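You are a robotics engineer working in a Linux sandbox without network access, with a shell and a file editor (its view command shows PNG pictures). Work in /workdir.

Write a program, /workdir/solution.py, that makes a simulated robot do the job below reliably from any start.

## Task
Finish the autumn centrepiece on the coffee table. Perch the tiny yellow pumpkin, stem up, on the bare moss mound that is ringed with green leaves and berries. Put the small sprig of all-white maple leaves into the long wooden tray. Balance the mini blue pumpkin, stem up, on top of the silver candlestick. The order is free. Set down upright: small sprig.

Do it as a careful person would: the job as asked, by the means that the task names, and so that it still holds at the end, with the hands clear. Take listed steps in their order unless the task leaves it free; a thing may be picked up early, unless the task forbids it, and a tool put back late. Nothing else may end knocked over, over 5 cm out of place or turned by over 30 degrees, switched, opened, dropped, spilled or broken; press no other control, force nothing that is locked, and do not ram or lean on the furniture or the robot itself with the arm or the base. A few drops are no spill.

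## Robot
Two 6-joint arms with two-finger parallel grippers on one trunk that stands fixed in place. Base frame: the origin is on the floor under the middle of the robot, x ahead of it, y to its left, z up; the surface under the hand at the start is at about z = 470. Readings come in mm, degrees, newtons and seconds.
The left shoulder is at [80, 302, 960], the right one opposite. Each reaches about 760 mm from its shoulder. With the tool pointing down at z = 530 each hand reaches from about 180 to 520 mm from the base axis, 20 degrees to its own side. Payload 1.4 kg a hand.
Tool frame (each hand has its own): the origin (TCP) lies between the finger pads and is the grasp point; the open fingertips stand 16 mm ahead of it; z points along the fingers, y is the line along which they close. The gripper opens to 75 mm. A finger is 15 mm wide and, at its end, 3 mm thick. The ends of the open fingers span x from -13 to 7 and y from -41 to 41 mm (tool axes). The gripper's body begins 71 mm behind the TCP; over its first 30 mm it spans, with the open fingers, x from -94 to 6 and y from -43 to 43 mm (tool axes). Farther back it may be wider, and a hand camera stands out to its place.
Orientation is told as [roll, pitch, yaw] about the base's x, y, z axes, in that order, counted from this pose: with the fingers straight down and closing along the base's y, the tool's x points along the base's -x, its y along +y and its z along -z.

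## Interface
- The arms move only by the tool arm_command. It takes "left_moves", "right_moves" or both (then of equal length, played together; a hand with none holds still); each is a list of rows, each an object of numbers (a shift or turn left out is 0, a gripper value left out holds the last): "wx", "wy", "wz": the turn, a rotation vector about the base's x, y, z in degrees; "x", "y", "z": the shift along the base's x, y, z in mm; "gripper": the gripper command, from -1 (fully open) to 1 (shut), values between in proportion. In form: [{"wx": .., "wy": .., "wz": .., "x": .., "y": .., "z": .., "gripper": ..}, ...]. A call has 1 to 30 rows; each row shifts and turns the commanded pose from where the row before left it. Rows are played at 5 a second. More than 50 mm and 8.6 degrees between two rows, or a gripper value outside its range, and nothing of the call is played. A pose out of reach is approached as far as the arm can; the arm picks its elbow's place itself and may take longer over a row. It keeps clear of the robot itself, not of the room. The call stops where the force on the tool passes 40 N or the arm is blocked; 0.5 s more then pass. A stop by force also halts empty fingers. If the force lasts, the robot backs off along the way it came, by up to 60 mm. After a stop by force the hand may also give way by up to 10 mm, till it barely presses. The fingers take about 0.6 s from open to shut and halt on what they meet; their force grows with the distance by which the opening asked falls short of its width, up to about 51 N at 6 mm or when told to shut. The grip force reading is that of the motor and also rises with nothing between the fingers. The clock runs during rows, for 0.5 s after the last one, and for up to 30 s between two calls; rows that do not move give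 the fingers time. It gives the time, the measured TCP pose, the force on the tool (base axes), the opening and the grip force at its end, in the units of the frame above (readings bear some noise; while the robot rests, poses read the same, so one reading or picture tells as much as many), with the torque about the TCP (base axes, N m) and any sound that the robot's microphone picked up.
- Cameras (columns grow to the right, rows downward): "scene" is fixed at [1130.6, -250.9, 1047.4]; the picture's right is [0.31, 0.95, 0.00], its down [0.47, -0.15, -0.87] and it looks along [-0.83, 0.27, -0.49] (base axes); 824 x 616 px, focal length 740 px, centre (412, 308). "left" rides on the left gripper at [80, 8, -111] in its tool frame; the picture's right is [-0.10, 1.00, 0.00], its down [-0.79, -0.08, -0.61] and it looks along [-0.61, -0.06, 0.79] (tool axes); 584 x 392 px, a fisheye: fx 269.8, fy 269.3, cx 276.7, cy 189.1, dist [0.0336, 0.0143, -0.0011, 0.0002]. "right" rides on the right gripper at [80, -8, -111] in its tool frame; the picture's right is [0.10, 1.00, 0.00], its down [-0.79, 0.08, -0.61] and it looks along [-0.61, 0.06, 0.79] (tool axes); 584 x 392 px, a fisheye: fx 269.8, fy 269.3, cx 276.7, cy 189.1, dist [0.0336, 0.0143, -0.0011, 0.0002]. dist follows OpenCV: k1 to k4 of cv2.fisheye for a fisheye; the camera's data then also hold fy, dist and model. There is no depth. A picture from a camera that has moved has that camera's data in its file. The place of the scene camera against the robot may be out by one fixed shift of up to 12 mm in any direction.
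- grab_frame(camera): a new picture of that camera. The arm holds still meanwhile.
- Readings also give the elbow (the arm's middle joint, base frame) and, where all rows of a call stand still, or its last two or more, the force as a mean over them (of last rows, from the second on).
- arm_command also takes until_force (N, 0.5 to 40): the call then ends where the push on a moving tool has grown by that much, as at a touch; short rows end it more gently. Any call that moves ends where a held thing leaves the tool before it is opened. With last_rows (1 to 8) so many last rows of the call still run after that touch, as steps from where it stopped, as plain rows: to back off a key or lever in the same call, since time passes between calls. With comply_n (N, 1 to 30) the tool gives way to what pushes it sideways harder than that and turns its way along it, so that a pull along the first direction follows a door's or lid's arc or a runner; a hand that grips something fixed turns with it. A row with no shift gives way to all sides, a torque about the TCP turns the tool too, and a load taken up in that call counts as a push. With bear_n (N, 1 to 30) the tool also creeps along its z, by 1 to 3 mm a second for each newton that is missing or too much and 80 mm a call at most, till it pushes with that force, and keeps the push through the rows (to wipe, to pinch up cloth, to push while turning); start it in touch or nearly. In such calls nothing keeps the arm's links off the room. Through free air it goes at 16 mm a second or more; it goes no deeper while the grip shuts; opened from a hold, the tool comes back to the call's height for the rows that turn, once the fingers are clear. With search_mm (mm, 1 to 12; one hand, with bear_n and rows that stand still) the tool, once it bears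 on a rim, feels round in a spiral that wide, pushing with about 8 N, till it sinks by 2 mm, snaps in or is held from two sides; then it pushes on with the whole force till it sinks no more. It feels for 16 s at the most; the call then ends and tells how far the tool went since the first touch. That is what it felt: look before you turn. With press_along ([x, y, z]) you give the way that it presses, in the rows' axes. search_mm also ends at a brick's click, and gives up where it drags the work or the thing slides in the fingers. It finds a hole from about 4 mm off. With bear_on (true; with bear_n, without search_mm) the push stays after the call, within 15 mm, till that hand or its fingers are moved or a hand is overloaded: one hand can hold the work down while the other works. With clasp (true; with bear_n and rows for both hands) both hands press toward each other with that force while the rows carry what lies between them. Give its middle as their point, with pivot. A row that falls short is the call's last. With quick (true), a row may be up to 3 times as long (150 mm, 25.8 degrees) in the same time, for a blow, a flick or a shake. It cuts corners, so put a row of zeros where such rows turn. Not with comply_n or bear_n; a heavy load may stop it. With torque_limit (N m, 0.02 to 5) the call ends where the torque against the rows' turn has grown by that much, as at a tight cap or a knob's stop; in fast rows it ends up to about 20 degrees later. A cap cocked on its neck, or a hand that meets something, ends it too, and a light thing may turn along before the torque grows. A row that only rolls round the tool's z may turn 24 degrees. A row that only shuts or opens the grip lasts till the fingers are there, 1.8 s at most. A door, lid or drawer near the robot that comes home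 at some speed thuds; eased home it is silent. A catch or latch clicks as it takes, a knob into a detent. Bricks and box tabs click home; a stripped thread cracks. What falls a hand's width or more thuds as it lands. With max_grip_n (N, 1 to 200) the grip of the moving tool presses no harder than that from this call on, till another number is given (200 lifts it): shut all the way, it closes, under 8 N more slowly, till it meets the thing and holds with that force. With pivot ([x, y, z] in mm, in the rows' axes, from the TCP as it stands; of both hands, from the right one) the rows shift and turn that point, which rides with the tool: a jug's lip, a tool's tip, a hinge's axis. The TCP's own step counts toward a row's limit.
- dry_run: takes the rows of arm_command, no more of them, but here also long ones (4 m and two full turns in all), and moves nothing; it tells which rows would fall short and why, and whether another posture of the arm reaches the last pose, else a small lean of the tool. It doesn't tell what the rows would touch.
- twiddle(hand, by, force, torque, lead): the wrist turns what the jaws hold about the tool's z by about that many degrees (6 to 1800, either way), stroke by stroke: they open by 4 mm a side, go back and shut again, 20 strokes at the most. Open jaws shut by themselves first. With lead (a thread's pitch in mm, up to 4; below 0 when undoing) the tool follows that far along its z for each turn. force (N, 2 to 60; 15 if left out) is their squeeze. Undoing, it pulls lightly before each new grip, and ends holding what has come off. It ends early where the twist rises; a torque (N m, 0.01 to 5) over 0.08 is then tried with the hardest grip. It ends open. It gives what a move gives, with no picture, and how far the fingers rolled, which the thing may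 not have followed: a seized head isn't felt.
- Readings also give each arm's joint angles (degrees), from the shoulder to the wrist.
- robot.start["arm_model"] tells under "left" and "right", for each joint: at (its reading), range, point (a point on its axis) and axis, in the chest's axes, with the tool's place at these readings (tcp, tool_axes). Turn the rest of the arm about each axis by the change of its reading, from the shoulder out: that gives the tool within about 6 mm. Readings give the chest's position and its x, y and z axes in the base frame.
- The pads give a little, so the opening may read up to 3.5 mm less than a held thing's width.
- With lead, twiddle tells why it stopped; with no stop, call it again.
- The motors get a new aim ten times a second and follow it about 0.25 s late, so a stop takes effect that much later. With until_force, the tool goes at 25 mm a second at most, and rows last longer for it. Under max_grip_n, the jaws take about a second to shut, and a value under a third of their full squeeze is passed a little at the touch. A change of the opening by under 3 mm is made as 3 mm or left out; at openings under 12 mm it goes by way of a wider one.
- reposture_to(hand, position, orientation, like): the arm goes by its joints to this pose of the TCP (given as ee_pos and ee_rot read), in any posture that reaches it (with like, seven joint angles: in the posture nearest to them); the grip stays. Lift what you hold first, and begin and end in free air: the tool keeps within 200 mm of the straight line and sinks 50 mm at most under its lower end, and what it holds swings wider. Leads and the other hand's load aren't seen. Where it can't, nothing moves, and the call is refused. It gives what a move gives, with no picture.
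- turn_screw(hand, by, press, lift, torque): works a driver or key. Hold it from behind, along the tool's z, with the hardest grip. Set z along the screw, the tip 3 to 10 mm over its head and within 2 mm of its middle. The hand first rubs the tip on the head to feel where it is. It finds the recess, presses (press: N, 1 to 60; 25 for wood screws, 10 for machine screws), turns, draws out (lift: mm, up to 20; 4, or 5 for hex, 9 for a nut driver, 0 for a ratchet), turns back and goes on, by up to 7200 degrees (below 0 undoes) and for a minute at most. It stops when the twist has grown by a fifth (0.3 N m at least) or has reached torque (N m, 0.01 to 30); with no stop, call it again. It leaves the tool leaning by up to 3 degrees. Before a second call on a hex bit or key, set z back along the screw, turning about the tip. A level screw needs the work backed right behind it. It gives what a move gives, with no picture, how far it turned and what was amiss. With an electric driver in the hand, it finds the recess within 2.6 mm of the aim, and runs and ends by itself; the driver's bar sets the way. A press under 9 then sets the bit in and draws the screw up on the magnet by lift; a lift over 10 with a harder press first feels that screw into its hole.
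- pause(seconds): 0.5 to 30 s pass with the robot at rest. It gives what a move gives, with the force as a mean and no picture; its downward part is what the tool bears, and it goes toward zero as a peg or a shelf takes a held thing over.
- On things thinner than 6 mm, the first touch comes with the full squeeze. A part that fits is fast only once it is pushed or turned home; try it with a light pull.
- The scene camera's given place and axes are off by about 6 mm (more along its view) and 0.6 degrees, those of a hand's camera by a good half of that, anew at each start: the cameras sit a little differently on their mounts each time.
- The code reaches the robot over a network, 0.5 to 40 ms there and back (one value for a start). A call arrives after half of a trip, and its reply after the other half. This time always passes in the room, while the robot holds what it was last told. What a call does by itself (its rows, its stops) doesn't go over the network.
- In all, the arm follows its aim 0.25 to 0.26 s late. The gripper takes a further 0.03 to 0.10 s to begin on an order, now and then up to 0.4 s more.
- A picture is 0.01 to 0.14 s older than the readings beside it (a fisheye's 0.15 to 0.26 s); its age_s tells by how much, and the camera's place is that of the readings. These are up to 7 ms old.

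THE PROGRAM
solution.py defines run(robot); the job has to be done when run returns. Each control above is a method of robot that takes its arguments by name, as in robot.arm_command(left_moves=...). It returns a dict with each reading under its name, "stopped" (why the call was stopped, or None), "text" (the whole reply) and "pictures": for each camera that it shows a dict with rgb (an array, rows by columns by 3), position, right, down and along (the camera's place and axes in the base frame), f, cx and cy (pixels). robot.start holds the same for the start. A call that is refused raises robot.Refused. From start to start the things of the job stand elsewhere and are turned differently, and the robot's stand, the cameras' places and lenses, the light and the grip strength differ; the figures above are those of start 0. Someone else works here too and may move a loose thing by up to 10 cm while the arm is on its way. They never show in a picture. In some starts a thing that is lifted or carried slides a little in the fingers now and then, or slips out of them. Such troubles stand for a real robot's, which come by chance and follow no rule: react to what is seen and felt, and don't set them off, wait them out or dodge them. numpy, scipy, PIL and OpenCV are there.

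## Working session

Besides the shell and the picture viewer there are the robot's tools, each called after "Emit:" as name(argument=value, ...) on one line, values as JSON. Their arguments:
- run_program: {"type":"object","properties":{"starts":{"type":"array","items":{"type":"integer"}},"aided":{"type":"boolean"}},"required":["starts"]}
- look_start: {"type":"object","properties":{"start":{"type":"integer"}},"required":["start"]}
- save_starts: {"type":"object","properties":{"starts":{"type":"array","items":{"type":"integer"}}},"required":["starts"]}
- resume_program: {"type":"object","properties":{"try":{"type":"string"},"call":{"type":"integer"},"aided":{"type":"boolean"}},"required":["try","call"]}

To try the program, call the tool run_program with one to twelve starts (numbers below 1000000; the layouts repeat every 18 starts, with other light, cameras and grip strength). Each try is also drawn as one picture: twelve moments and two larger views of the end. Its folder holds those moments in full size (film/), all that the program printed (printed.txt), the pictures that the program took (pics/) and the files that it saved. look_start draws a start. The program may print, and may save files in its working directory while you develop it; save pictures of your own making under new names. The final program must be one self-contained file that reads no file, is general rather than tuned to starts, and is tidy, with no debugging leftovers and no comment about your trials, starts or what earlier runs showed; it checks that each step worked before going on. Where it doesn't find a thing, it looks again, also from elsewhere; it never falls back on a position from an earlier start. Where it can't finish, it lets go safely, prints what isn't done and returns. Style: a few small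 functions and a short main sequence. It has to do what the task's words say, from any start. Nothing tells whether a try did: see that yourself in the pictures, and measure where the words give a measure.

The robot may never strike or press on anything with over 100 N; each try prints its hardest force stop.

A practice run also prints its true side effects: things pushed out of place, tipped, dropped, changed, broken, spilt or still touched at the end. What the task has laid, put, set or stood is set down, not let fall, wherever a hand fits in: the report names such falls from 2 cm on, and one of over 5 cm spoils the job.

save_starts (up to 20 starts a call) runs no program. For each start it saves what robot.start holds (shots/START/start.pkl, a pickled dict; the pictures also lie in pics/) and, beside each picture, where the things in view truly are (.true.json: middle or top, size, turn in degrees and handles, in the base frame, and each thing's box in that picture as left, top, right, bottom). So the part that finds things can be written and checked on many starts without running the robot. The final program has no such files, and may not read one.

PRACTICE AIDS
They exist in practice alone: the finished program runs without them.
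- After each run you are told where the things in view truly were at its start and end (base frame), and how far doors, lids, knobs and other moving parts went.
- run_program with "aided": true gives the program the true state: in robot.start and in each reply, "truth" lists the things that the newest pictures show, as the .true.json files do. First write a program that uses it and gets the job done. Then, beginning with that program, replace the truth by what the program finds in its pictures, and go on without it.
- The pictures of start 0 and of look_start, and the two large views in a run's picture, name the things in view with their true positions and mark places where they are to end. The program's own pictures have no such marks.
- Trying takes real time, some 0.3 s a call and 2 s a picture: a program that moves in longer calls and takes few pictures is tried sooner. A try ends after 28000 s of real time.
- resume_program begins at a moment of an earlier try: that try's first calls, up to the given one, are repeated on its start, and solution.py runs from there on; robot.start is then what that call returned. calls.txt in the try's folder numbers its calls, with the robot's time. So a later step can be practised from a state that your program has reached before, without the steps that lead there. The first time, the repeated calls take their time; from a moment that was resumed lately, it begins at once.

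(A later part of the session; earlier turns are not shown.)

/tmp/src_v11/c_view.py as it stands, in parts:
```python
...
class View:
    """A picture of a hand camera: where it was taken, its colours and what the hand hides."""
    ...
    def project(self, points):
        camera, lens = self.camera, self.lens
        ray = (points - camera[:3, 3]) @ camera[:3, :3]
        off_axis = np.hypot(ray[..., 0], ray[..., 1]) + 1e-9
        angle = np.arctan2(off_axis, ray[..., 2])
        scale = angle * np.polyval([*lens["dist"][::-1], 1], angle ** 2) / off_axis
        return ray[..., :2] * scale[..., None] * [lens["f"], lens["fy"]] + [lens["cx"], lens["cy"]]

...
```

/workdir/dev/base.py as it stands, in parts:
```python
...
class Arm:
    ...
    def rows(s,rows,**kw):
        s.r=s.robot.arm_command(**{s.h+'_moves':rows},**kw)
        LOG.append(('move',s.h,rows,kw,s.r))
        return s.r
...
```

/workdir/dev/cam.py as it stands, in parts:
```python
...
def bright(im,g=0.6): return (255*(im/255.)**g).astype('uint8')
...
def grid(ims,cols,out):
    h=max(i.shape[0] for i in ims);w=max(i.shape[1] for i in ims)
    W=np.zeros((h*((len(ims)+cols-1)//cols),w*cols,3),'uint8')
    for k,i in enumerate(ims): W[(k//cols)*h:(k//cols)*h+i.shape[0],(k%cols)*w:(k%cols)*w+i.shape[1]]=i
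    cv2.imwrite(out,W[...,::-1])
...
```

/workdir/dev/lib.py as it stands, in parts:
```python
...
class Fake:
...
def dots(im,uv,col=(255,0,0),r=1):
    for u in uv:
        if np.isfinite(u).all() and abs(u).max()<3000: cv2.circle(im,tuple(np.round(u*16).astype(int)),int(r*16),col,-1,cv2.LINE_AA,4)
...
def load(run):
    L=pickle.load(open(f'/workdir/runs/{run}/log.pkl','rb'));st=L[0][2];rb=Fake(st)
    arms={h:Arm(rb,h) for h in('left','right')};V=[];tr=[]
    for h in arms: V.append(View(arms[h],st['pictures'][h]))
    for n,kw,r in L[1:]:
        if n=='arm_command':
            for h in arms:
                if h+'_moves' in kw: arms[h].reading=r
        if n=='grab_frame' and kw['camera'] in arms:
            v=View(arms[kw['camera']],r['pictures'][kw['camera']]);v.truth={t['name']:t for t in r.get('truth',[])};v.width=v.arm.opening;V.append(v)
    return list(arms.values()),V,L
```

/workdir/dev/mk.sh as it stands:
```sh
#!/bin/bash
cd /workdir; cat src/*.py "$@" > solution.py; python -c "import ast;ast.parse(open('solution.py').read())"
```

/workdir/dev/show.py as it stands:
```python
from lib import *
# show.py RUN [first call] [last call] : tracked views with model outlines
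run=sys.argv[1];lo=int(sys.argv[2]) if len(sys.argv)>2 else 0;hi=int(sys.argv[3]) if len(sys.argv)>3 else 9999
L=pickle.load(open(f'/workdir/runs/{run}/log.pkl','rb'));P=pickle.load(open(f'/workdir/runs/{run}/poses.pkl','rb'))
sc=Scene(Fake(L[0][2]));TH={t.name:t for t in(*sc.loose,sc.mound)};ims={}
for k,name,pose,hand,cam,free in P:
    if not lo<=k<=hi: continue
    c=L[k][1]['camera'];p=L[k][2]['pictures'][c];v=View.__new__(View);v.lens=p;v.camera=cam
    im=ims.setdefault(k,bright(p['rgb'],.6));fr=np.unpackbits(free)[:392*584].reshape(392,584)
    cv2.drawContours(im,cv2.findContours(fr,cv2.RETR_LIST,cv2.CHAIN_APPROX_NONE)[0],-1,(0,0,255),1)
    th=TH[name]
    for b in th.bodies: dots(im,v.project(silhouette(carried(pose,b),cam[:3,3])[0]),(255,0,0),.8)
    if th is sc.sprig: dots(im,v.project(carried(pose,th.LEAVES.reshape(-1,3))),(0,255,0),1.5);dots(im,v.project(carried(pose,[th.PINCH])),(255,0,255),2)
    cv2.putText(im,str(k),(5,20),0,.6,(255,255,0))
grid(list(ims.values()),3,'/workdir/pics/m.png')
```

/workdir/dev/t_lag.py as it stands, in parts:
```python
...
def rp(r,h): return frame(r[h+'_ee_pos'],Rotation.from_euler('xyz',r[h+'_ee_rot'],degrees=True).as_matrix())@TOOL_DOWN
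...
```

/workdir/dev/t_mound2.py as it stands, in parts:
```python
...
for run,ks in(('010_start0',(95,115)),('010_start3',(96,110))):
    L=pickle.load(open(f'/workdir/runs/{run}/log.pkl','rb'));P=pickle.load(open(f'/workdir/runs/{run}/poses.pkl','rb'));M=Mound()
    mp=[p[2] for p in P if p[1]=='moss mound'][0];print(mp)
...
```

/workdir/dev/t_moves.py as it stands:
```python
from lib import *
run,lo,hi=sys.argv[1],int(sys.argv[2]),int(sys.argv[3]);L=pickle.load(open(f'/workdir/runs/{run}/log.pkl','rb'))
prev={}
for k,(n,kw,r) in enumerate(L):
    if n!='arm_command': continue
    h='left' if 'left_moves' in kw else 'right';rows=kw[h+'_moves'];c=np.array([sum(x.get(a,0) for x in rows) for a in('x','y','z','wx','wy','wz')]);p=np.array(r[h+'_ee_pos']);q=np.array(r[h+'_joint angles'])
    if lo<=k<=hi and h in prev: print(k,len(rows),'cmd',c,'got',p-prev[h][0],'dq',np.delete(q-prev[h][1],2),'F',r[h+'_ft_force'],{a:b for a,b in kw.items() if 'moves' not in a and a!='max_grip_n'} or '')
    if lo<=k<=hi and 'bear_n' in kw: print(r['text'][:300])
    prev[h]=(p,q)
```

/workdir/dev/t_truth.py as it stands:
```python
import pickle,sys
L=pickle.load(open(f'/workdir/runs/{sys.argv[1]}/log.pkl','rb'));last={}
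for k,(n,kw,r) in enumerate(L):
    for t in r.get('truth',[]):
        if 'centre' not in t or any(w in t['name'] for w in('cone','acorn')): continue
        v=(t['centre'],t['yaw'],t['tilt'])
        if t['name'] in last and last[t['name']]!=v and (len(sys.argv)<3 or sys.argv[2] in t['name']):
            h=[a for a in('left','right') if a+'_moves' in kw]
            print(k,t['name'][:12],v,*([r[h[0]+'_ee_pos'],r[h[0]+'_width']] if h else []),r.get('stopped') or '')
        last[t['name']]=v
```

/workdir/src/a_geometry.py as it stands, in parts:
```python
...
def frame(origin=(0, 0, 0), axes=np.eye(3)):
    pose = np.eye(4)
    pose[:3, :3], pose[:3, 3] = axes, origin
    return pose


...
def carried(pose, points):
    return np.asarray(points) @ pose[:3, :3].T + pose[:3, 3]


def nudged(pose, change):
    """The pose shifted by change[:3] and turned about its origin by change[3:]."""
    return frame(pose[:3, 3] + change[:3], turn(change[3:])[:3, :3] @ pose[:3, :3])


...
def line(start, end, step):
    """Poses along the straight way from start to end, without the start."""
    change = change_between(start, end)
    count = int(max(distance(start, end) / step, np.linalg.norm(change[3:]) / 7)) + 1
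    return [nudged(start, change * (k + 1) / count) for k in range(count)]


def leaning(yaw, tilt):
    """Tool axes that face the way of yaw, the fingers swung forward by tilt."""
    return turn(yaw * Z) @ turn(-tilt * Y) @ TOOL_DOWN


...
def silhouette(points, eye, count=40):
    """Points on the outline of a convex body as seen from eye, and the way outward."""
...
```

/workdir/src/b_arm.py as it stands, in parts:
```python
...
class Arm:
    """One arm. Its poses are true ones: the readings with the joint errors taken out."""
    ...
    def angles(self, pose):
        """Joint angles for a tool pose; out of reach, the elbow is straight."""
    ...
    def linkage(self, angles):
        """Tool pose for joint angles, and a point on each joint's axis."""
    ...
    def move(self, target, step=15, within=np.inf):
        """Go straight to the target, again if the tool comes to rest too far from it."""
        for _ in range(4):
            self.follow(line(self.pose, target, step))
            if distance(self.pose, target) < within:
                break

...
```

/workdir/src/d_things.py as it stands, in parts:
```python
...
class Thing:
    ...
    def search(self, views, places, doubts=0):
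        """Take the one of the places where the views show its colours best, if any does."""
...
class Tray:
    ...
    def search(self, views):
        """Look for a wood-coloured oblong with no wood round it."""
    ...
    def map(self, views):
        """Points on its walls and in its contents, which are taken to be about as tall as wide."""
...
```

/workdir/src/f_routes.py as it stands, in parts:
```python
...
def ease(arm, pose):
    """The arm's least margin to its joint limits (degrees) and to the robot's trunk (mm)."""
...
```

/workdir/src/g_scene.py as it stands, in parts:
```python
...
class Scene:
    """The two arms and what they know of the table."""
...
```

```bash
cd /workdir; grep  "sprig\|sank\|TROUBLE" runs/012_start6/notes.txt | cut -c1-190; cd dev; python t_truth.py 012_start6 white | cut -c1-120; echo; tail -22 ../runs/012_start9/notes.txt | cut -c1-190
```

```text
40    white sprig [336.8  74.9 472.1] 0.61 0.70
40 > plan white sprig
40     ('white sprig', 'right', np.int64(4), True, 9, 8, np.float64(9.0))
40 > pick_up white sprig right
46   track white sprig [336.8  74.9 472.1] moved [0. 0. 0.] sc 0.00 m 0.00 err [-75.9   0.3   2.1] tilt 0 w 45.1
46 TROUBLE pick_up the white sprig is not where it should be
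85    white sprig [415.   71.9 469.4] 0.65 0.67
115   sank [ 8.4 -2.2 -4.4 -0.1 -1.  -0.1] foot [648.4 155.3 539.3] [-5.2, 1.1, 5.1] [-12.9  95.4  30.9   3.3  -4.3   5.6]
146   sank [ 2.6  1.4 -3.   0.1 -0.3 -0. ] foot [ 338.3 -181.5  608.7] [-2.3, -2.2, 8.6] [ 23.   50.2 114.8 -11.2  -0.4   2.5]
150 > plan white sprig
150     ('white sprig', 'right', np.int64(4), True, 11, 10, np.float64(10.9))
150 > pick_up white sprig right
155   track white sprig [417.6  70.4 471.5] moved [ 2.5 -1.6  2.1] sc 0.41 m 0.76 err [ 4.8 -4.2  1.5] tilt 0 w 44.8
157   track white sprig [417.   71.1 472.3] moved [-0.6  0.8  0.8] sc 0.52 m 0.88 err [ 4.2 -3.4  2.3] tilt 0 w 44.8
159   track white sprig [417.3  71.6 472.3] moved [ 0.3  0.5 -0. ] sc 0.52 m 0.79 err [ 4.6 -3.   2.3] tilt 0 w 44.8
178   sank [ 2.1 -1.2 -3.1 -0.6  0.6 -0.2] foot [ 624.3 -366.8  482. ] [-8.3, 0.4, 7.8] [ -1.8  88.1  39.   20.3 -12.2 -17.7]
182   track white sprig [ 624.3 -366.8  482. ] moved [0. 0. 0.] sc 0.20 m 0.00 err [22.3 -0.7  4. ] tilt 0 w 44.2
182 TROUBLE set_down the white sprig is not where it should be
221    white sprig [ 593.9 -368.   478.4] 0.59 0.43
221 > plan white sprig
221     ('white sprig', 'right', np.int64(4), True, 10, 9, np.float64(10.0))
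221 > pick_up white sprig right
227   track white sprig [ 596.4 -370.9  477.2] moved [ 2.5 -2.9 -1.2] sc 0.51 m 0.57 err [-5.6 -4.8 -0.8] tilt 0 w 44.2
229   track white sprig [ 598.2 -372.1  474.4] moved [ 1.8 -1.2 -2.8] sc 0.52 m 0.56 err [-3.8 -6.  -3.6] tilt 0 w 44.2
231   track white sprig [ 598.6 -372.3  474.2] moved [ 0.4 -0.3 -0.2] sc 0.58 m 0.62 err [-3.4 -6.3 -3.8] tilt 0 w 44.2
249   sank [  3.2  -0.1 -10.8  -0.3  -0.3  -0.1] foot [ 627.8 -366.1  475.3] [-2.1, 0.5, 3.2] [ -2.1  88.3  38.4  20.9 -11.7 -18.2]
253   track white sprig [ 625.7 -366.9  471.7] moved [-2.2 -0.8 -3.6] sc 0.48 m 0.55 err [ 0.7 -4.9 -6.3] tilt 0 w 43.7
44 white leaf p ([393.0, 69.0, 530.0], 117.0, 0) [347.7, 14.3, 634.4] 75.0 
45 white leaf p ([415.0, 69.0, 530.0], 117.0, 0) [348.6, 13.9, 634.6] 45.1 
161 white leaf p ([416.0, 69.0, 531.0], 114.0, 2) [431.9, 38.0, 568.7] 2.8 
162 white leaf p ([414.0, 68.0, 554.0], 114.0, 1) [431.0, 37.5, 592.6] 2.2 
164 white leaf p ([408.0, 68.0, 730.0], 115.0, 2) [427.7, 36.2, 768.6] 2.2 
165 white leaf p ([614.0, -359.0, 733.0], -1.0, 6) [578.8, -356.0, 773.9] 2.2 
167 white leaf p ([606.0, -362.0, 582.0], -1.0, 9) [579.4, -357.4, 621.2] 2.2 
169 white leaf p ([612.0, -363.0, 567.0], -1.0, 7) [583.3, -358.5, 605.7] 2.2 
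170 white leaf p ([608.0, -363.0, 564.0], -1.0, 8) [580.7, -356.8, 603.3] 2.2 
172 white leaf p ([603.0, -362.0, 549.0], -1.0, 9) [575.7, -358.0, 588.8] 2.2 
173 white leaf p ([610.0, -363.0, 553.0], -1.0, 8) [582.5, -356.1, 592.5] 2.2 
174 white leaf p ([608.0, -363.0, 551.0], -1.0, 8) [580.9, -358.7, 590.9] 2.2 
176 white leaf p ([608.0, -364.0, 545.0], -1.0, 8) [580.3, -356.7, 584.3] 2.2 
177 white leaf p ([609.0, -364.0, 543.0], -1.0, 8) [581.1, -357.0, 581.7] 2.2 
178 white leaf p ([610.0, -365.0, 542.0], 0.0, 9) [582.4, -357.8, 581.3] 2.2 
179 white leaf p ([600.0, -366.0, 538.0], 5.0, 3) [582.9, -358.1, 574.4] 8.4 
180 white leaf p ([603.0, -353.0, 542.0], 7.0, 13) [583.9, -360.1, 575.4] 44.2 
181 white leaf p ([596.0, -366.0, 538.0], 4.0, 0) [559.9, -341.4, 635.5] 44.2 
233 white leaf p ([595.0, -366.0, 539.0], -1.0, 1) [555.8, -364.2, 573.1] 2.8 
234 white leaf p ([592.0, -366.0, 561.0], -1.0, 1) [553.3, -362.4, 595.9] 2.2 
236 white leaf p ([615.0, -361.0, 586.0], 1.0, 2) [578.6, -357.1, 620.9] 2.2 
237 white leaf p ([614.0, -360.0, 586.0], 1.0, 2) [577.7, -358.0, 620.9] 2.2 
239 white leaf p ([620.0, -359.0, 574.0], 1.0, 2) [582.7, -356.7, 608.0] 2.2 
240 white leaf p ([620.0, -359.0, 572.0], 1.0, 2) [582.3, -357.4, 606.1] 2.2 
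242 white leaf p ([618.0, -359.0, 570.0], 1.0, 2) [580.6, -356.7, 605.0] 2.2 
244 white leaf p ([615.0, -359.0, 555.0], 1.0, 2) [577.1, -358.7, 589.5] 2.2 
245 white leaf p ([619.0, -359.0, 558.0], 1.0, 2) [581.9, -356.2, 591.9] 2.2 
247 white leaf p ([619.0, -359.0, 550.0], 1.0, 2) [580.7, -358.1, 584.6] 2.2 
248 white leaf p ([616.0, -359.0, 543.0], 1.0, 2) [578.3, -358.2, 577.6] 2.2 
249 white leaf p ([622.0, -360.0, 540.0], 1.0, 2) [583.8, -358.1, 573.9] 2.2 
250 white leaf p ([619.0, -361.0, 538.0], 5.0, 1) [582.8, -358.7, 570.0] 8.7 
251 white leaf p ([619.0, -362.0, 538.0], 5.0, 0) [582.7, -359.1, 569.9] 43.7 

97   track yellow pumpkin [684.7 208.6 558.7] moved [ 0.4 -0.2 -0.1] sc 0.60 m 0.91 err [ 9.7 -4.4 -4.3] tilt 1 w 49.5
97   track moss mound [683.  208.5 475.3] moved [ 1.  -0.  -0.9] sc 0.64 m 0.62 err [-2.  -1.5 -2.7] tilt 0 w 49.5
98 > touch_down left
100   sank [  7.2  -1.1 -10.8  -0.3  -1.1   0.2] foot [691.5 207.8 537.7] [-5.3, 0.2, 4.6] [ -7.9  97.3  35.  -17.   -1.6   1.3]
103   track yellow pumpkin [686.8 207.8 540.5] moved [-4.7 -0.1  2.7] sc 0.77 m 0.95 err [ 4.8 -4.2 -3.5] tilt 0 w 56.3
103 > plan blue pumpkin
103     ('blue pumpkin', 'right', np.int64(3), True, 0, 0, np.float64(0.5))
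103 > pick_up blue pumpkin right
110   track blue pumpkin [406.8  27.3 472. ] moved [-0.3  0.2  2.2] sc 0.61 m 0.93 err [-1.2 -4.7  2. ] tilt 0 w 71.7
113   track blue pumpkin [406.7  26.8 472.4] moved [-0.1 -0.5  0.3] sc 0.63 m 0.88 err [-1.3 -5.2  2.4] tilt 0 w 71.7
115   track blue pumpkin [406.9  26.7 472.4] moved [ 0.2 -0.1  0. ] sc 0.63 m 0.78 err [-1.1 -5.3  2.4] tilt 0 w 71.7
119   track blue pumpkin [405.3  25.4 497.4] moved [-1.6  0.6  1.2] sc 0.60 m 0.88 err [-1.7 -5.6  4.4] tilt 0 w 56.1
119 > set_down right
123   track blue pumpkin [ 385.8 -252.9  656.3] moved [0.9 0.4 0.2] sc 0.62 m 0.84 err [-5.2 -5.9  1.3] tilt 2 w 55.9
123   track candlestick [ 384.5 -252.8  467.2] moved [ 0.5 -0.1 -2.7] sc 0.71 m 0.85 err [-3.5 -5.8 -2.8] tilt 0 w 55.9
125   track blue pumpkin [ 382.3 -253.9  634.6] moved [-0.1  0.1  0.1] sc 0.61 m 0.80 err [-5.7 -5.9  1.6] tilt 2 w 55.9
125   track candlestick [ 384.4 -252.8  467.2] moved [-0.1  0.   0. ] sc 0.69 m 0.93 err [-3.6 -5.8 -2.8] tilt 0 w 55.9
129   track blue pumpkin [ 385.1 -252.9  622.1] moved [-0.1 -0.   0.2] sc 0.61 m 0.88 err [-5.9 -4.9  2.1] tilt 2 w 55.9
129   track candlestick [ 384.  -252.6  467.5] moved [-0.4  0.2  0.3] sc 0.60 m 0.85 err [-4.  -5.6 -2.5] tilt 0 w 55.9
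130 > touch_down right
132   sank [ 5.6  0.6 -3.8  0.1 -0.7  0. ] foot [ 391.6 -250.4  611.3] [-3.3, -0.1, 6.9] [  8.2  50.7 115.1 -19.2   0.6  -2. ]
136   track blue pumpkin [ 393.3 -252.4  609.8] moved [ 1.7 -2.  -1.5] sc 0.60 m 0.90 err [-4.7 -6.4 -0.2] tilt 0 w 71.9
```

```bash
cd /workdir/dev; python t_truth.py 012_start5 white | cut -c1-120 | head -20; python t_moves.py 012_start5 203 228 | cut -c1-200; python show.py 012_start5 205 226;  python - <<'E'
import pickle
L=pickle.load(open('/workdir/runs/012_start5/log.pkl','rb'))
print(L[226][2]['text'][:900])
E
```

```text
82 white leaf p ([282.0, -165.0, 530.0], 3.0, 0) [321.5, -115.9, 576.8] 74.9 
85 white leaf p ([282.0, -166.0, 530.0], 1.0, 0) [331.8, -119.4, 540.6] 66.1 
88 white leaf p ([285.0, -168.0, 530.0], -14.0, 0) [344.9, -124.6, 504.7] 66.1 
203 13 cmd [-175.5   66.9   98.6    5.8   23.7   70.8] got [-174.7   64.9   92.5] dq [-15.3 -24.6  15.4  17.7  23.2  53. ] F [3.3, 0.9, -1.3] 
204 2 cmd [-0.1 -3.  -6.3 -0.4  0.7 -0.4] got [-1.4 -2.8 -3.1] dq [ 0.3  0.1  0.7 -0.6  0.   0.2] F [0.5, 0.5, 0.3] 
205 27 cmd [-48.7 345.2 -10.6 -16.9   5.8  13.3] got [-46.7 348.5  -5. ] dq [77.3  1.1  2.7  9.7 10.7 67. ] F [1.1, 1.3, -0.2] 
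206 9 cmd [   3.9   -0.6 -160.7    0.6   -0.7    0.1] got [  0.1  -0.1 -36.1] dq [-0.1  5.9  1.3 -7.   0.   0. ] F [-1.3, -0.7, 2.1] 
207 8 cmd [   0.7   -1.3 -124.3    0.3   -0.4    0.5] got [0. 0. 0.] dq [0. 0. 0. 0. 0. 0.] F [-0.7, 0.1, 2.5] 
208 8 cmd [   0.7   -1.3 -124.3    0.3   -0.4    0.5] got [0. 0. 0.] dq [0. 0. 0. 0. 0. 0.] F [-0.1, 0.6, 2.0] 
209 8 cmd [   0.7   -1.3 -124.3    0.3   -0.4    0.5] got [-0.1 -0.1  0. ] dq [0. 0. 0. 0. 0. 0.] F [0.3, 0.0, 2.3] 
210 2 cmd [0 0 0 0 0 0] got [ 0.   0.  -0.1] dq [0.  0.  0.1 0.  0.  0. ] F [0.5, -0.4, 2.5] 
212 17 cmd [  -3.7  -12.4 -156.7    0.4   -0.4    0.5] got [0. 0. 0.] dq [0. 0. 0. 0. 0. 0.] F [0.2, -0.2, 1.4] 
213 17 cmd [  -3.7  -12.4 -156.7    0.4   -0.4    0.5] got [-0.1 -0.1  0. ] dq [0. 0. 0. 0. 0. 0.] F [0.2, -0.5, 2.4] 
214 17 cmd [  -3.6  -12.3 -156.7    0.4   -0.4    0.5] got [0. 0. 0.] dq [0. 0. 0. 0. 0. 0.] F [-0.6, -0.9, 1.2] 
215 17 cmd [  -3.6  -12.3 -156.7    0.4   -0.4    0.5] got [0. 0. 0.] dq [0. 0. 0. 0. 0. 0.] F [-1.1, 0.1, 1.6] 
217 20 cmd [  -6.5  -22.6 -187.7    0.4   -0.4    0.5] got [ 0.   0.  -0.1] dq [0. 0. 0. 0. 0. 0.] F [-0.4, 0.2, 2.0] 
218 20 cmd [  -6.5  -22.6 -187.6    0.4   -0.4    0.5] got [-0.1 -0.1  0. ] dq [0. 0. 0. 0. 0. 0.] F [-0.2, 1.4, 1.6] 
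219 20 cmd [  -6.4  -22.5 -187.6    0.4   -0.4    0.5] got [0. 0. 0.] dq [0. 0. 0. 0. 0. 0.] F [0.1, 0.5, 2.1] 
220 20 cmd [  -6.4  -22.5 -187.6    0.4   -0.4    0.5] got [0. 0. 0.] dq [0.  0.1 0.  0.  0.  0. ] F [-0.6, -0.1, 2.0] 
222 20 cmd [  -6.8  -22.3 -186.4    0.4   -0.4    0.5] got [ 0.  -0.1  0. ] dq [0. 0. 0. 0. 0. 0.] F [-0.3, -0.3, 1.0] 
223 20 cmd [  -6.8  -22.2 -186.4    0.4   -0.4    0.5] got [ 0.   0.  -0.1] dq [0. 0. 0. 0. 0. 0.] F [-0.3, -0.7, 1.8] 
224 20 cmd [  -6.8  -22.2 -186.3    0.5   -0.4    0.5] got [-0.1  0.   0. ] dq [0. 0. 0. 0. 0. 0.] F [-0.9, 0.4, 1.9] 
225 20 cmd [  -6.7  -22.2 -186.3    0.5   -0.4    0.5] got [0. 0. 0.] dq [0. 0. 0. 0. 0. 0.] F [-0.5, 0.5, 1.1] 
226 2 cmd [0 0 0 0 0 0] got [-0.5 -1.2 -1.3] dq [ 0.1  0.1  0.3 -0.3  0.4  0.1] F [0.1, 0.3, 1.1] 
227 2 cmd [0 0 0 0 0 0] got [ 0.2 -0.3  0. ] dq [0. 0. 0. 0. 0. 0.] F [-0.1, -0.1, 0.8] 
228 23 cmd [  86.4 -295.4   -8.9   19.6    1.3   -8.5] got [  84.4 -296.6   -6.7] dq [-65.5   6.  -10.8  -3.1  -9.8 -60.8] F [-1.0, 0.7, 2.4] 
time: 310.6
left_ee_pos: [296.0, 480.4, 800.3]
left_ee_rot: [1.5, -3.7, 16.6]
left_ft_force: [-0.1, -0.1, 0.8]
left_mean force: [0.5, 0.54, 0.75]
left_ft_torque: [-0.05, 0.07, -0.02]
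left_width: 56.7
left_grasp_force: 0.0
left_joint angles: [-34.6, 23.6, 0.0, 119.2, 33.2, 90.3, -17.9]
left_elbow: [164.0, 371.0, 1202.0]
right_ee_pos: [243.3, -136.6, 758.2]
right_ee_rot: [-17.8, 1.0, -9.8]
right_ft_force: [0.1, 0.3, 1.1]
right_mean force: [-0.29, -0.23, 0.95]
right_ft_torque: [0.05, 0.05, -0.03]
right_width: 0.0
right_grasp_force: 11.1
right_joint angles: [40.8, 34.2, 0.0, 118.8, 41.6, 100.5, 51.8]
right_elbow: [187.0, -190.0, 1178.0]
right joints allow a turn about the tool's z of: [60.0, -130.0]
chest position: [0.1, 0.0, 960.0]
chest axes: [[1.0, 0.0, 0.0], [0.0, 1.0, 0.0], [0.0, 0.0, 1.0]]
```

View /workdir/pics/m.png

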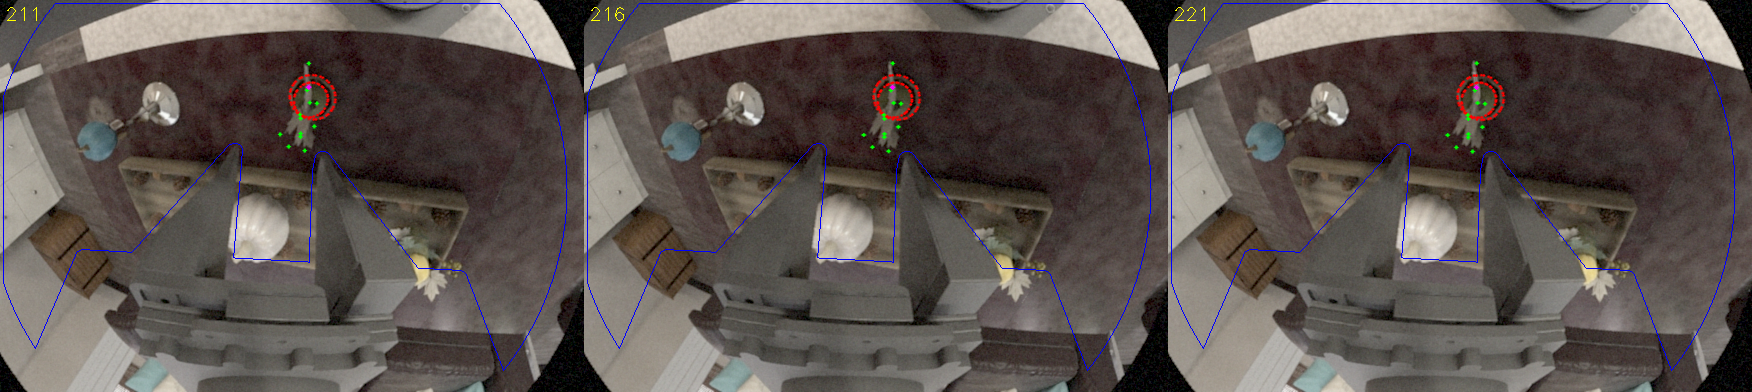

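```bash
cd /workdir/dev; python - <<'E'
import pickle
L=pickle.load(open('/workdir/runs/012_start5/log.pkl','rb'))
for k in (205,206,207):
    r=L[k][2];print(k,r['stopped'],[a for a in r if not a.startswith(('left','right'))]);print('\n'.join(l for l in r['text'].split('\n') if not l.startswith('left'))[:1200])
from lib import *
from t_lag import rp
arm=Arm(Fake(L[0][2]),'right')
for k in (205,206):
    p=rp(L[k][2],'right');q=arm.angles(p);print(q,ease(arm,p),arm.linkage(q)[1],carried(p,[[80,0,-111],[-44,0,-90],[0,0,0]]))
E
grep -n "dry" /workdir/dev/*.py | head
```

```text
205 None ['stopped', 'text', 'time', 'chest position', 'chest axes', 'truth', 'pictures']
time: 294.1
right_ee_pos: [244.1, -134.9, 795.9]
right_ee_rot: [-17.3, 1.1, -9.8]
right_ft_force: [1.1, 1.3, -0.2]
right_ft_torque: [0.12, 0.01, 0.0]
right_width: 43.8
right_grasp_force: 0.0
right_joint angles: [40.8, 28.1, 0.0, 117.1, 48.9, 100.1, 51.7]
right_elbow: [169.0, -206.2, 1192.9]
right joints allow a turn about the tool's z of: [60.0, -120.0]
chest position: [0.1, 0.0, 960.0]
chest axes: [[1.0, 0.0, 0.0], [0.0, 1.0, 0.0], [0.0, 0.0, 1.0]]
206 None ['stopped', 'text', 'time', 'chest position', 'chest axes', 'truth', 'pictures']
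time: 295.0
right_ee_pos: [244.2, -135.0, 759.8]
right_ee_rot: [-17.5, 1.2, -9.9]
right_ft_force: [-1.3, -0.7, 2.1]
right_ft_torque: [0.01, 0.07, -0.03]
right_width: 43.8
right_grasp_force: 0.0
right_joint angles: [40.7, 34.0, 0.0, 118.4, 41.9, 100.1, 51.7]
right_elbow: [186.9, -191.1, 1179.3]
right hand out of reach, approached as far as the arm can: row 2 (row 2: the arm would meet the robot's body; short by 4.0 mm and 0.0 degrees)
right joints allow a turn about the tool's z of: [60.0, -120.0]
chest position: [0.1, 0.0, 960.0]
chest axes: [[1.0, 0.0, 0.0], [0.0, 1.0, 0.0], [0.0, 0.0, 1.0]]
207 None ['stopped', 'text', 'time', 'chest position', 'chest axes', 'truth', 'pictures']
time: 295.7
right_ee_pos: [244.2, -135.0, 759.8]
right_ee_rot: [-17.5, 1.2, -9.9]
right_ft_force: [-0.7, 0.1, 2.5]
right_ft_torque: [0.01, 0.08, -0.05]
right_width: 43.8
right_grasp_force: 0.0
right_joint angles: [40.7, 34.0, 0.0, 118.4, 41.9, 100.1, 51.7]
right_elbow: [186.9, -191.1, 1179.3]
right hand out of reach, approached as far as the arm can: row 1 (row 1: the arm would meet the robot's body; short by 19.0 mm and 0.0 degrees)
right joints allow a turn about the tool's z of: [60.0, -120.0]
chest position: [0.1, 0.0, 960.0]
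chest axes: [[1.0, 0.0, 0.0], [0.0, 1.0, 0.0], [0.0, 0.0, 1.0]]
[ 40.8  28.2 103.4  48.9 -10.1  51.6] 8.156111964319031 [[  60.  -300.   960. ]
 [  75.2 -286.9  960. ]
 [ 169.6 -205.6 1192.7]
 [ 312.6  -82.3 1025.5]
 [ 298.9  -94.2  953.8]
 [ 298.9  -94.2  953.8]] [[ 172.9  -89.1  903.4]
 [ 293.6 -116.3  881. ]
 [ 244.1 -134.9  795.9]]
[ 40.7  34.1 104.6  41.9 -10.1  51.7] -23.144243869921322 [[  60.  -300.   960. ]
 [  75.2 -287.   960. ]
 [ 187.3 -190.4 1178.6]
 [ 313.4  -81.8  989.1]
 [ 299.4  -93.9  917.4]
 [ 299.4  -93.9  917.4]] [[ 173.3  -88.7  867.3]
 [ 294.  -116.2  844.7]
 [ 244.2 -135.   759.8]]
/workdir/dev/a8.py:3:D=pickle.load(open('runs/007_start10/dry.pkl','rb'))
/workdir/dev/ex1.py:17:        print(robot.dry_run(left_moves=[{'x':300,'z':-250}])['text'])
/workdir/dev/ex4.py:11:        r=robot.dry_run(left_moves=[row]);out.append((p,R,q,D,{k:v for k,v in r.items() if k!='truth'}))
/workdir/dev/ex4.py:12:    pickle.dump(out,open('dry.pkl','wb'))
```

```bash
cd /workdir; ls runs/012_start5/film; python - <<'E'
import cv2,pickle
L=pickle.load(open('/workdir/runs/012_start5/log.pkl','rb'))
print([ (k,L[k][2].get('time')) for k in (206,225,275,290,340,355,400,420)])
E
```

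```text
00_0s.png
01_30s.png
02_58s.png
03_113s.png
04_152s.png
05_189s.png
06_233s.png
07_287s.png
08_361s.png
09_501s.png
10_617s.png
11_747s.png
[(206, 295.0), (225, 307.3), (275, 385.2), (290, 398.2), (340, 470.7), (355, 488.6), (400, None), (420, 577.8)]
```

```bash
cd /workdir/dev; cat > t_rel.py <<'E'
import re,sys,glob,numpy as np
np.set_printoptions(precision=1,suppress=True,linewidth=200)
vec=lambda s:np.array(s.split(),float)
for name,sup in(('yellow','moss'),('blue','candlestick')):
  print(name)
  for f in sorted(sum((glob.glob(f'/workdir/runs/{a}*/notes.txt') for a in sys.argv[1:]),[])):
    rel=[];e=None
    for l in open(f):
        m=re.search(r'track (\w+) .*m ([\d.]+) err \[(.*?)\]',l)
        if m and m[1]==name: e=vec(m[3])
        if m and m[1]==sup and e is not None: rel.append(np.r_[vec(m[3])-e,float(m[2])*10]);es=vec(m[3])
        if 'sank' in l and rel: print(f.split('/')[3],*rel,'sup',es,'sank',vec(re.search(r'sank \[(.*?)\]',l)[1])[:3]);rel=[]
E
python t_rel.py 012; python t_moves.py 012_start9 120 136 | cut -c1-180 | grep cmd; python t_truth.py 012_start9 mini | tail -8
```

```text
yellow
012_start1 [-4.1  2.4  1.   4.9] [-6.8  2.5  2.8  6.1] [-7.1  3.8  5.4  5.7] sup [-1.6  0.7  4.8] sank [  5.   -1.6 -12.3]
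012_start2 [-4.6  3.8  2.7  7.8] [-4.4  3.2  2.9  8. ] [-4.3  3.6  1.1  7.2] sup [-8.7 -4.5 -0.8] sank [  5.   -2.  -10.5]
012_start4 [ 1.  -1.1  0.5  7. ] [-4.3  1.1  1.8  7.5] [-3.   1.3  0.9  7.4] sup [-7.8  4.5  0.5] sank [  2.8  -1.6 -10.7]
012_start5 [-5.   2.7  1.7  7.2] [-5.6  3.   3.   8.1] [-6.2  4.   1.7  5. ] sup [-20.4   7.1  -3.9] sank [  2.   -1.2 -11.4]
012_start6 [0.4 0.7 0.1 7.8] [0.5 0.9 0.4 7.8] [-0.2  0.5  0.1  6.9] sup [ 4.  -4.4 -1.6] sank [ 8.4 -2.2 -4.4]
012_start7 [ 1.5 -1.7 -1.2  7.5] [ 0.9  1.1 -1.   5.3] [-0.3  0.   0.1  7.3] sup [-4.1 11.7  0.7] sank [ 4.   0.4 -7.4]
012_start8 [ 1.7 -2.3 -1.4  8. ] [ 2.3 -1.2 -2.8  3.1] [-5.5  2.8  2.2  8.1] sup [-9.7  3.8  0.9] sank [  4.9  -2.6 -12.2]
012_start9 [-10.8   1.8   3.    8.2] [-11.7   2.2   3.1   7.8] [-11.7   2.9   1.6   6.2] sup [-2.  -1.5 -2.7] sank [  7.2  -1.1 -10.8]
blue
012_start1 [-2.   0.4 -0.8  8. ] [-1.9  0.8 -3.5  7. ] [-1.5 -0.2 -4.2  5.7] sup [-2.9 -3.8 -4.3] sank [ 1.4  0.4 -2.9]
012_start2 [-2.2 -1.5 -1.8  7. ] [-2.6 -1.9 -3.6  7.1] [-1.8 -0.9 -3.7  7.1] sup [-9.  -3.1 -4.7] sank [ 0.5 -0.5 -3.9]
012_start4 [-0.8 -0.9 -1.7  8.9] [-0.5  0.  -2.2  9.2] [-0.7 -1.2 -2.8  8.1] sup [ 0.7 -0.4 -3.9] sank [ 1.3 -0.4 -4. ]
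012_start5 [-1.3 -6.5 -5.1  5.9] [-1.1 -3.6 -7.4  7.4] [-0.8 -4.2 -6.9  8.4] sup [-4.3  1.1 -4.2] sank [ 0.1 -0.1 -0.2]
012_start6 [-0.5  0.7 -1.7  7.5] [-0.7  0.5 -1.5  7.7] [-1.5  1.6 -3.2  7. ] sup [ 0.9 -0.1 -5.2] sank [ 2.6  1.4 -3. ]
012_start7 [-0.4 -0.1 -3.3  7.5] [ 0.5  0.6 -5.1  8.3] [ 1.2  0.8 -5.   6.7] sup [ 5.3  8.4 -5.2] sank [ 2.1  0.3 -0.8]
012_start8 [-2.4 -1.3 -2.4  7.3] [-2.8 -1.5 -6.   8.9] [-2.3 -1.2 -5.6  9.7] sup [-0.4 -1.3 -4.8] sank [-0.   0.2 -0.7]
012_start9 [ 1.7  0.1 -4.1  8.5] [ 2.1  0.1 -4.4  9.3] [ 1.9 -0.7 -4.6  8.5] sup [-4.  -5.6 -2.5] sank [ 5.6  0.6 -3.8]
120 4 cmd [-2.  -1.9 70.1 -0.3  0.4 -0. ] got [ 0.4 -1.3 68.9] dq [ -0.2 -13.7  11.2   2.4   0.   -0.1] F [3.5, 4.9, -6.4] 
121 14 cmd [ -16.1 -281.1   86.4    0.6   -0.1  -29.8] got [ -17.3 -278.3   89.6] dq [-35.1 -33.5  50.9 -17.6  -2.   -5.2] F [1.8, 0.3, -2.9] 
122 2 cmd [-1.8 -1.6 -6.7 -0.3  0.7 -0.7] got [ 1.2 -0.4  0. ] dq [-0.1  0.1 -0.1 -0.1  0.1  0.2] F [-1.8, 0.7, 1.8] 
124 5 cmd [ -0.8  -1.2 -21.5  -0.2  -0.    0.2] got [ -3.2  -1.2 -22.2] dq [-0.1  4.9 -0.6 -3.8  0.   0. ] F [-2.5, -0.3, 2.2] 
126 4 cmd [  1.8   1.2 -12.7  -0.1  -0.3   0.4] got [  5.7   1.4 -12. ] dq [ 0.1  3.1 -1.3 -2.7  0.2 -0.1] F [0.0, 0.1, 1.8] 
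127 2 cmd [-4.7 -0.7  0.3  0.3  0.8  0. ] got [-6.2 -1.5 -1.2] dq [-0.1  0.   0.5  0.5 -0.2  0. ] F [-0.2, 0.7, -1.5] 
128 2 cmd [ 7.   2.   2.1  0.  -1.2  0.3] got [3.3 1.3 0.7] dq [ 0.1  0.  -0.3 -0.2 -0.1 -0.2] F [-0.8, -0.6, -0.2] 
130 3 cmd [ -2.7  -0.3 -10.4  -0.2   0.4  -0.6] got [ 0.9  1.  -7.4] dq [ 0.1  1.8 -0.9 -0.7  0.1  0.4] F [-1.4, -0.4, 2.7] 
131 3 cmd [ 4.1  0.7 -3.2  0.1 -0.5  0. ] got [ 5.5  0.6 -3.5] dq [-0.1  1.  -1.  -0.8  0.  -0.1] F [-2.4, 0.5, 3.7] 
132 7 cmd [0 0 0 0 0 0] got [ 0.1  0.1 -0.3] dq [0.1 0.1 0.  0.  0.  0. ] F [-3.3, -0.1, 6.9] {'bear_n': 2, 'press_along': [0, 0, -1]}
133 2 cmd [0 0 0 0 0 0] got [-1.5 -0.7 -2.9] dq [-0.1  0.5 -0.2 -0.1  0.   0. ] F [-1.0, -0.7, 3.4] 
134 2 cmd [0 0 0 0 0 0] got [ 2.5  0.6 -1.2] dq [ 0.   0.5  0.  -1.3  0.   0. ] F [0.4, -0.3, 1.3] 
135 10 cmd [-18.6  -4.7  72.7   0.2  -1.    0.3] got [-19.4  -4.3  68.4] dq [ -0.2 -17.7   9.2   7.8  -0.1  -0.2] F [2.0, 1.5, -2.6] 
122 mini pumpkin ([391.0, -247.0, 685.0], 109.0, 2) [385.0, -248.7, 683.5] 55.9 
124 mini pumpkin ([388.0, -248.0, 664.0], 109.0, 2) [381.8, -249.9, 661.3] 55.9 
126 mini pumpkin ([395.0, -248.0, 651.0], 109.0, 2) [387.5, -248.5, 649.3] 55.9 
127 mini pumpkin ([388.0, -249.0, 650.0], 109.0, 2) [381.3, -250.0, 648.1] 55.9 
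128 mini pumpkin ([391.0, -248.0, 651.0], 109.0, 2) [384.6, -248.7, 648.8] 55.9 
130 mini pumpkin ([392.0, -247.0, 643.0], 109.0, 2) [385.5, -247.7, 641.4] 55.9 
131 mini pumpkin ([398.0, -247.0, 640.0], 109.0, 2) [391.0, -247.1, 637.9] 55.9 
133 mini pumpkin ([398.0, -246.0, 640.0], 109.0, 0) [389.6, -247.7, 634.7] 62.9 
```

```bash
cd /workdir/dev; cat > p_step.py <<'E'

def run(robot):
    import pickle
    out = []
    arm = Arm(robot, 'left')
    def go(rows, tag, **k):
        r = robot.arm_command(left_moves=rows, **k); arm.reading = r
        out.append((tag, rows, {a: b for a, b in r.items() if a.startswith('left') or a == 'time'}))
    for pose in (frame([360, 300, 700]) @ leaning(0, 20), frame([580, 300, 720]) @ leaning(0, 20)):
        arm.move(pose); go([{}], 'init')
        for _ in range(3): go([{}] * 3, 'still')
        for _ in range(20): go([{'z': -1}, {}], 'z1')
        for _ in range(10): go([{'z': -1}] * 4 + [{}], 'z4')
        for _ in range(20): go([{'x': 0.5}, {}], 'x+')
        for _ in range(20): go([{'x': -0.5}, {}], 'x-')
        for _ in range(10): go([{'z': 0.01}, {}], 'z0')
    pickle.dump(out, open('steps.pkl', 'wb'))
E
./mk.sh dev/p_step.py
```

```text
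(no output)
```

Emit:
run_program(starts=[0], aided=true)

```text
start 0: the program ran to its end; ended at 174 s after 170 calls; force stops 0; side effects: none; picture: runs/013_start0/film.png
truly, at the start (base frame, mm): tiny yellow pumpkin middle [322.0, 397.0, 494.0], turned 176.0 degrees; moss mound with leaves and berries middle [463.0, 269.0, 538.0], turned -90.0 degrees; white leaf pick middle [293.0, 188.0, 530.0], turned 100.0 degrees; mini pumpkin middle [299.0, 9.0, 500.0], turned -13.0 degrees; candlestick middle [291.0, -251.0, 540.0], turned -171.0 degrees; pearl pumpkin middle [453.0, -25.0, 548.0], turned -90.0 degrees; small mint pumpkin middle [463.0, -148.0, 567.0], turned -90.0 degrees; pine cone middle [395.0, 298.0, 502.0], turned 160.0 degrees; pine cone middle [386.0, 14.0, 499.0], turned -90.0 degrees; pine cone middle [385.0, -59.0, 497.0], turned -40.0 degrees; pine cone middle [396.0, -100.0, 502.0], turned 10.0 degrees; pine cone middle [399.0, 55.0, 502.0], turned -40.0 degrees; large acorn middle [384.0, 239.0, 491.0], turned 53.0 degrees; pine cone middle [540.0, 302.0, 502.0], turned 50.0 degrees; pine cone middle [396.0, 185.0, 502.0], turned -90.0 degrees; centrepiece tray middle [465.0, -15.0, 492.0], turned -90.0 degrees
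truly, at the end (base frame, mm): tiny yellow pumpkin middle [322.0, 397.0, 494.0], turned 176.0 degrees; moss mound with leaves and berries middle [448.0, 243.0, 538.0], turned -90.0 degrees; white leaf pick middle [293.0, 188.0, 530.0], turned 100.0 degrees; mini pumpkin middle [299.0, 9.0, 500.0], turned -13.0 degrees; candlestick middle [291.0, -251.0, 540.0], turned -171.0 degrees; pine cone middle [540.0, 302.0, 502.0], turned 50.0 degrees; pine cone middle [539.0, 195.0, 502.0], turned 0.0 degrees; pine cone middle [395.0, 298.0, 502.0], turned 160.0 degrees; large acorn middle [384.0, 239.0, 491.0], turned 53.0 degrees; pine cone middle [396.0, 185.0, 502.0], turned -90.0 degrees; pine cone middle [540.0, 21.0, 502.0], turned 100.0 degrees; pearl pumpkin middle [453.0, -25.0, 548.0], turned -90.0 degrees; small mint pumpkin middle [463.0, -148.0, 567.0], turned -90.0 degrees; pine cone middle [399.0, 55.0, 502.0], turned -40.0 degrees; pine cone middle [386.0, 14.0, 499.0], turned -90.0 degrees; pine cone middle [385.0, -59.0, 497.0], turned -40.0 degrees
```

```bash
cd /workdir/dev; python - <<'E'
from lib import *
from t_lag import rp
D=pickle.load(open('/workdir/runs/013_start0/steps.pkl','rb'));L=pickle.load(open('/workdir/runs/012_start5/log.pkl','rb'));arm=Arm(Fake(L[0][2]),'left')
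ims=[];rows=[]
for tag,mv,r in D:
    p=rp(r,'left')
    if tag=='init': cmd=p.copy();rows.append([])
    for x in mv: cmd=nudged(cmd,np.array([x.get(a,0.) for a in('x','y','z','wx','wy','wz')]))
    rows[-1].append(np.r_[arm.angles(cmd),arm.angles(p),cmd[:3,3],p[:3,3],r['left_ft_force']])
for j,(a,b,sc) in enumerate([(1,7,60),(2,8,60),(3,9,60),(12,15,10)]):
  for R in map(np.array,rows):
    im=np.full((230,850,3),255,'uint8')
    for g in(-1,0,1): cv2.line(im,(0,115-g*60),(850,115-g*60),(200,200,200))
    for i,r in enumerate(R):
        cv2.circle(im,(10+i*10,int(115-sc*(r[a]-r[b]))),3,(255,0,0),-1)
        if i: cv2.circle(im,(10+i*10,int(115-sc*(r[b]-R[i-1][b]))),2,(0,0,255),-1)
    cv2.rectangle(im,(0,0),(849,229),0);ims.append(im)
grid(ims,2,'/workdir/pics/m.png')
E
```

```text
(no output)
```

View /workdir/pics/m.png

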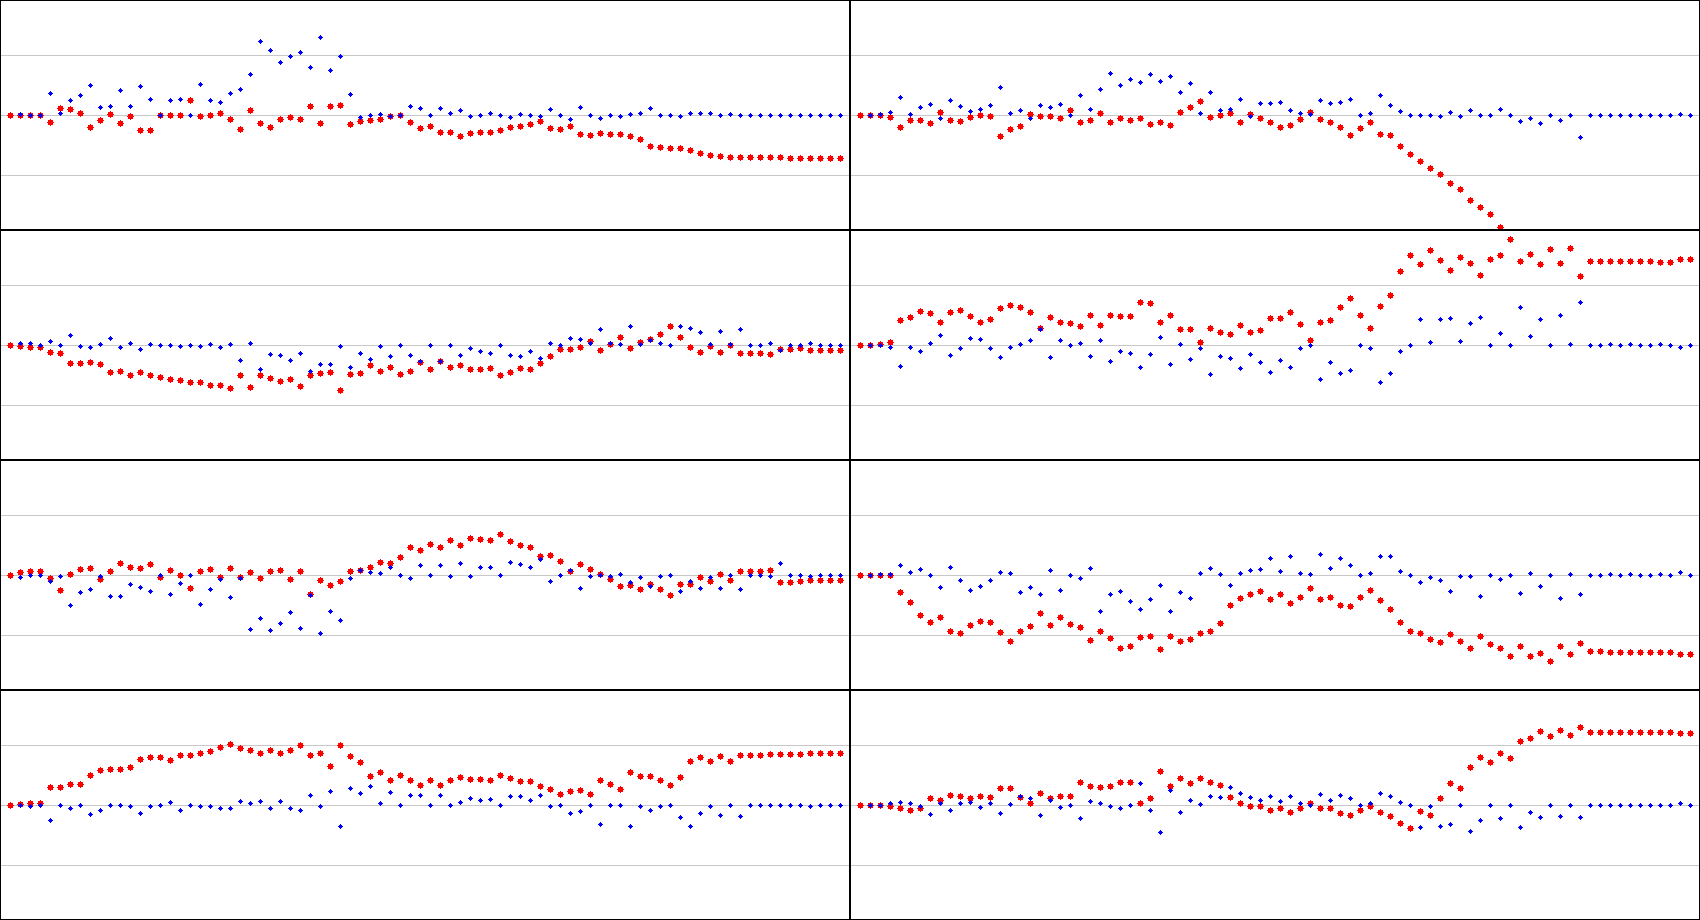

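```bash
cd /workdir/dev; cat > show2.py <<'E'
from lib import *
# show2.py NAME RUN... : zoomed tracked views of one thing
name=sys.argv[1];ims=[]
for run in sys.argv[2:]:
    L=pickle.load(open(f'/workdir/runs/{run}/log.pkl','rb'));P=pickle.load(open(f'/workdir/runs/{run}/poses.pkl','rb'))
    sc=Scene(Fake(L[0][2]));TH={t.name:t for t in(*sc.loose,sc.mound)}
    for k,nm,pose,hand,cam,free in [p for p in P if name in p[1]][-3:]:
        c=L[k][1]['camera'];p=L[k][2]['pictures'][c];v=View.__new__(View);v.lens=p;v.camera=cam;th=TH[nm]
        im=bright(p['rgb'],.6);fr=np.unpackbits(free)[:392*584].reshape(392,584)
        cv2.drawContours(im,cv2.findContours(fr,cv2.RETR_LIST,cv2.CHAIN_APPROX_NONE)[0],-1,(0,0,255),1)
        im=cv2.resize(im[60:280,150:410],None,fx=2,fy=2)
        for b in th.bodies: dots(im,(v.project(silhouette(carried(pose,b),cam[:3,3])[0])-[150,60])*2+.5,(255,0,0),1.2)
        cv2.putText(im,f'{run[4:]} {k}',(5,20),0,.6,(255,255,0));ims.append(im)
grid(ims,3,'/workdir/pics/m.png')
E
python show2.py moss 012_start9 012_start1 012_start6
```

```text
(no output)
```

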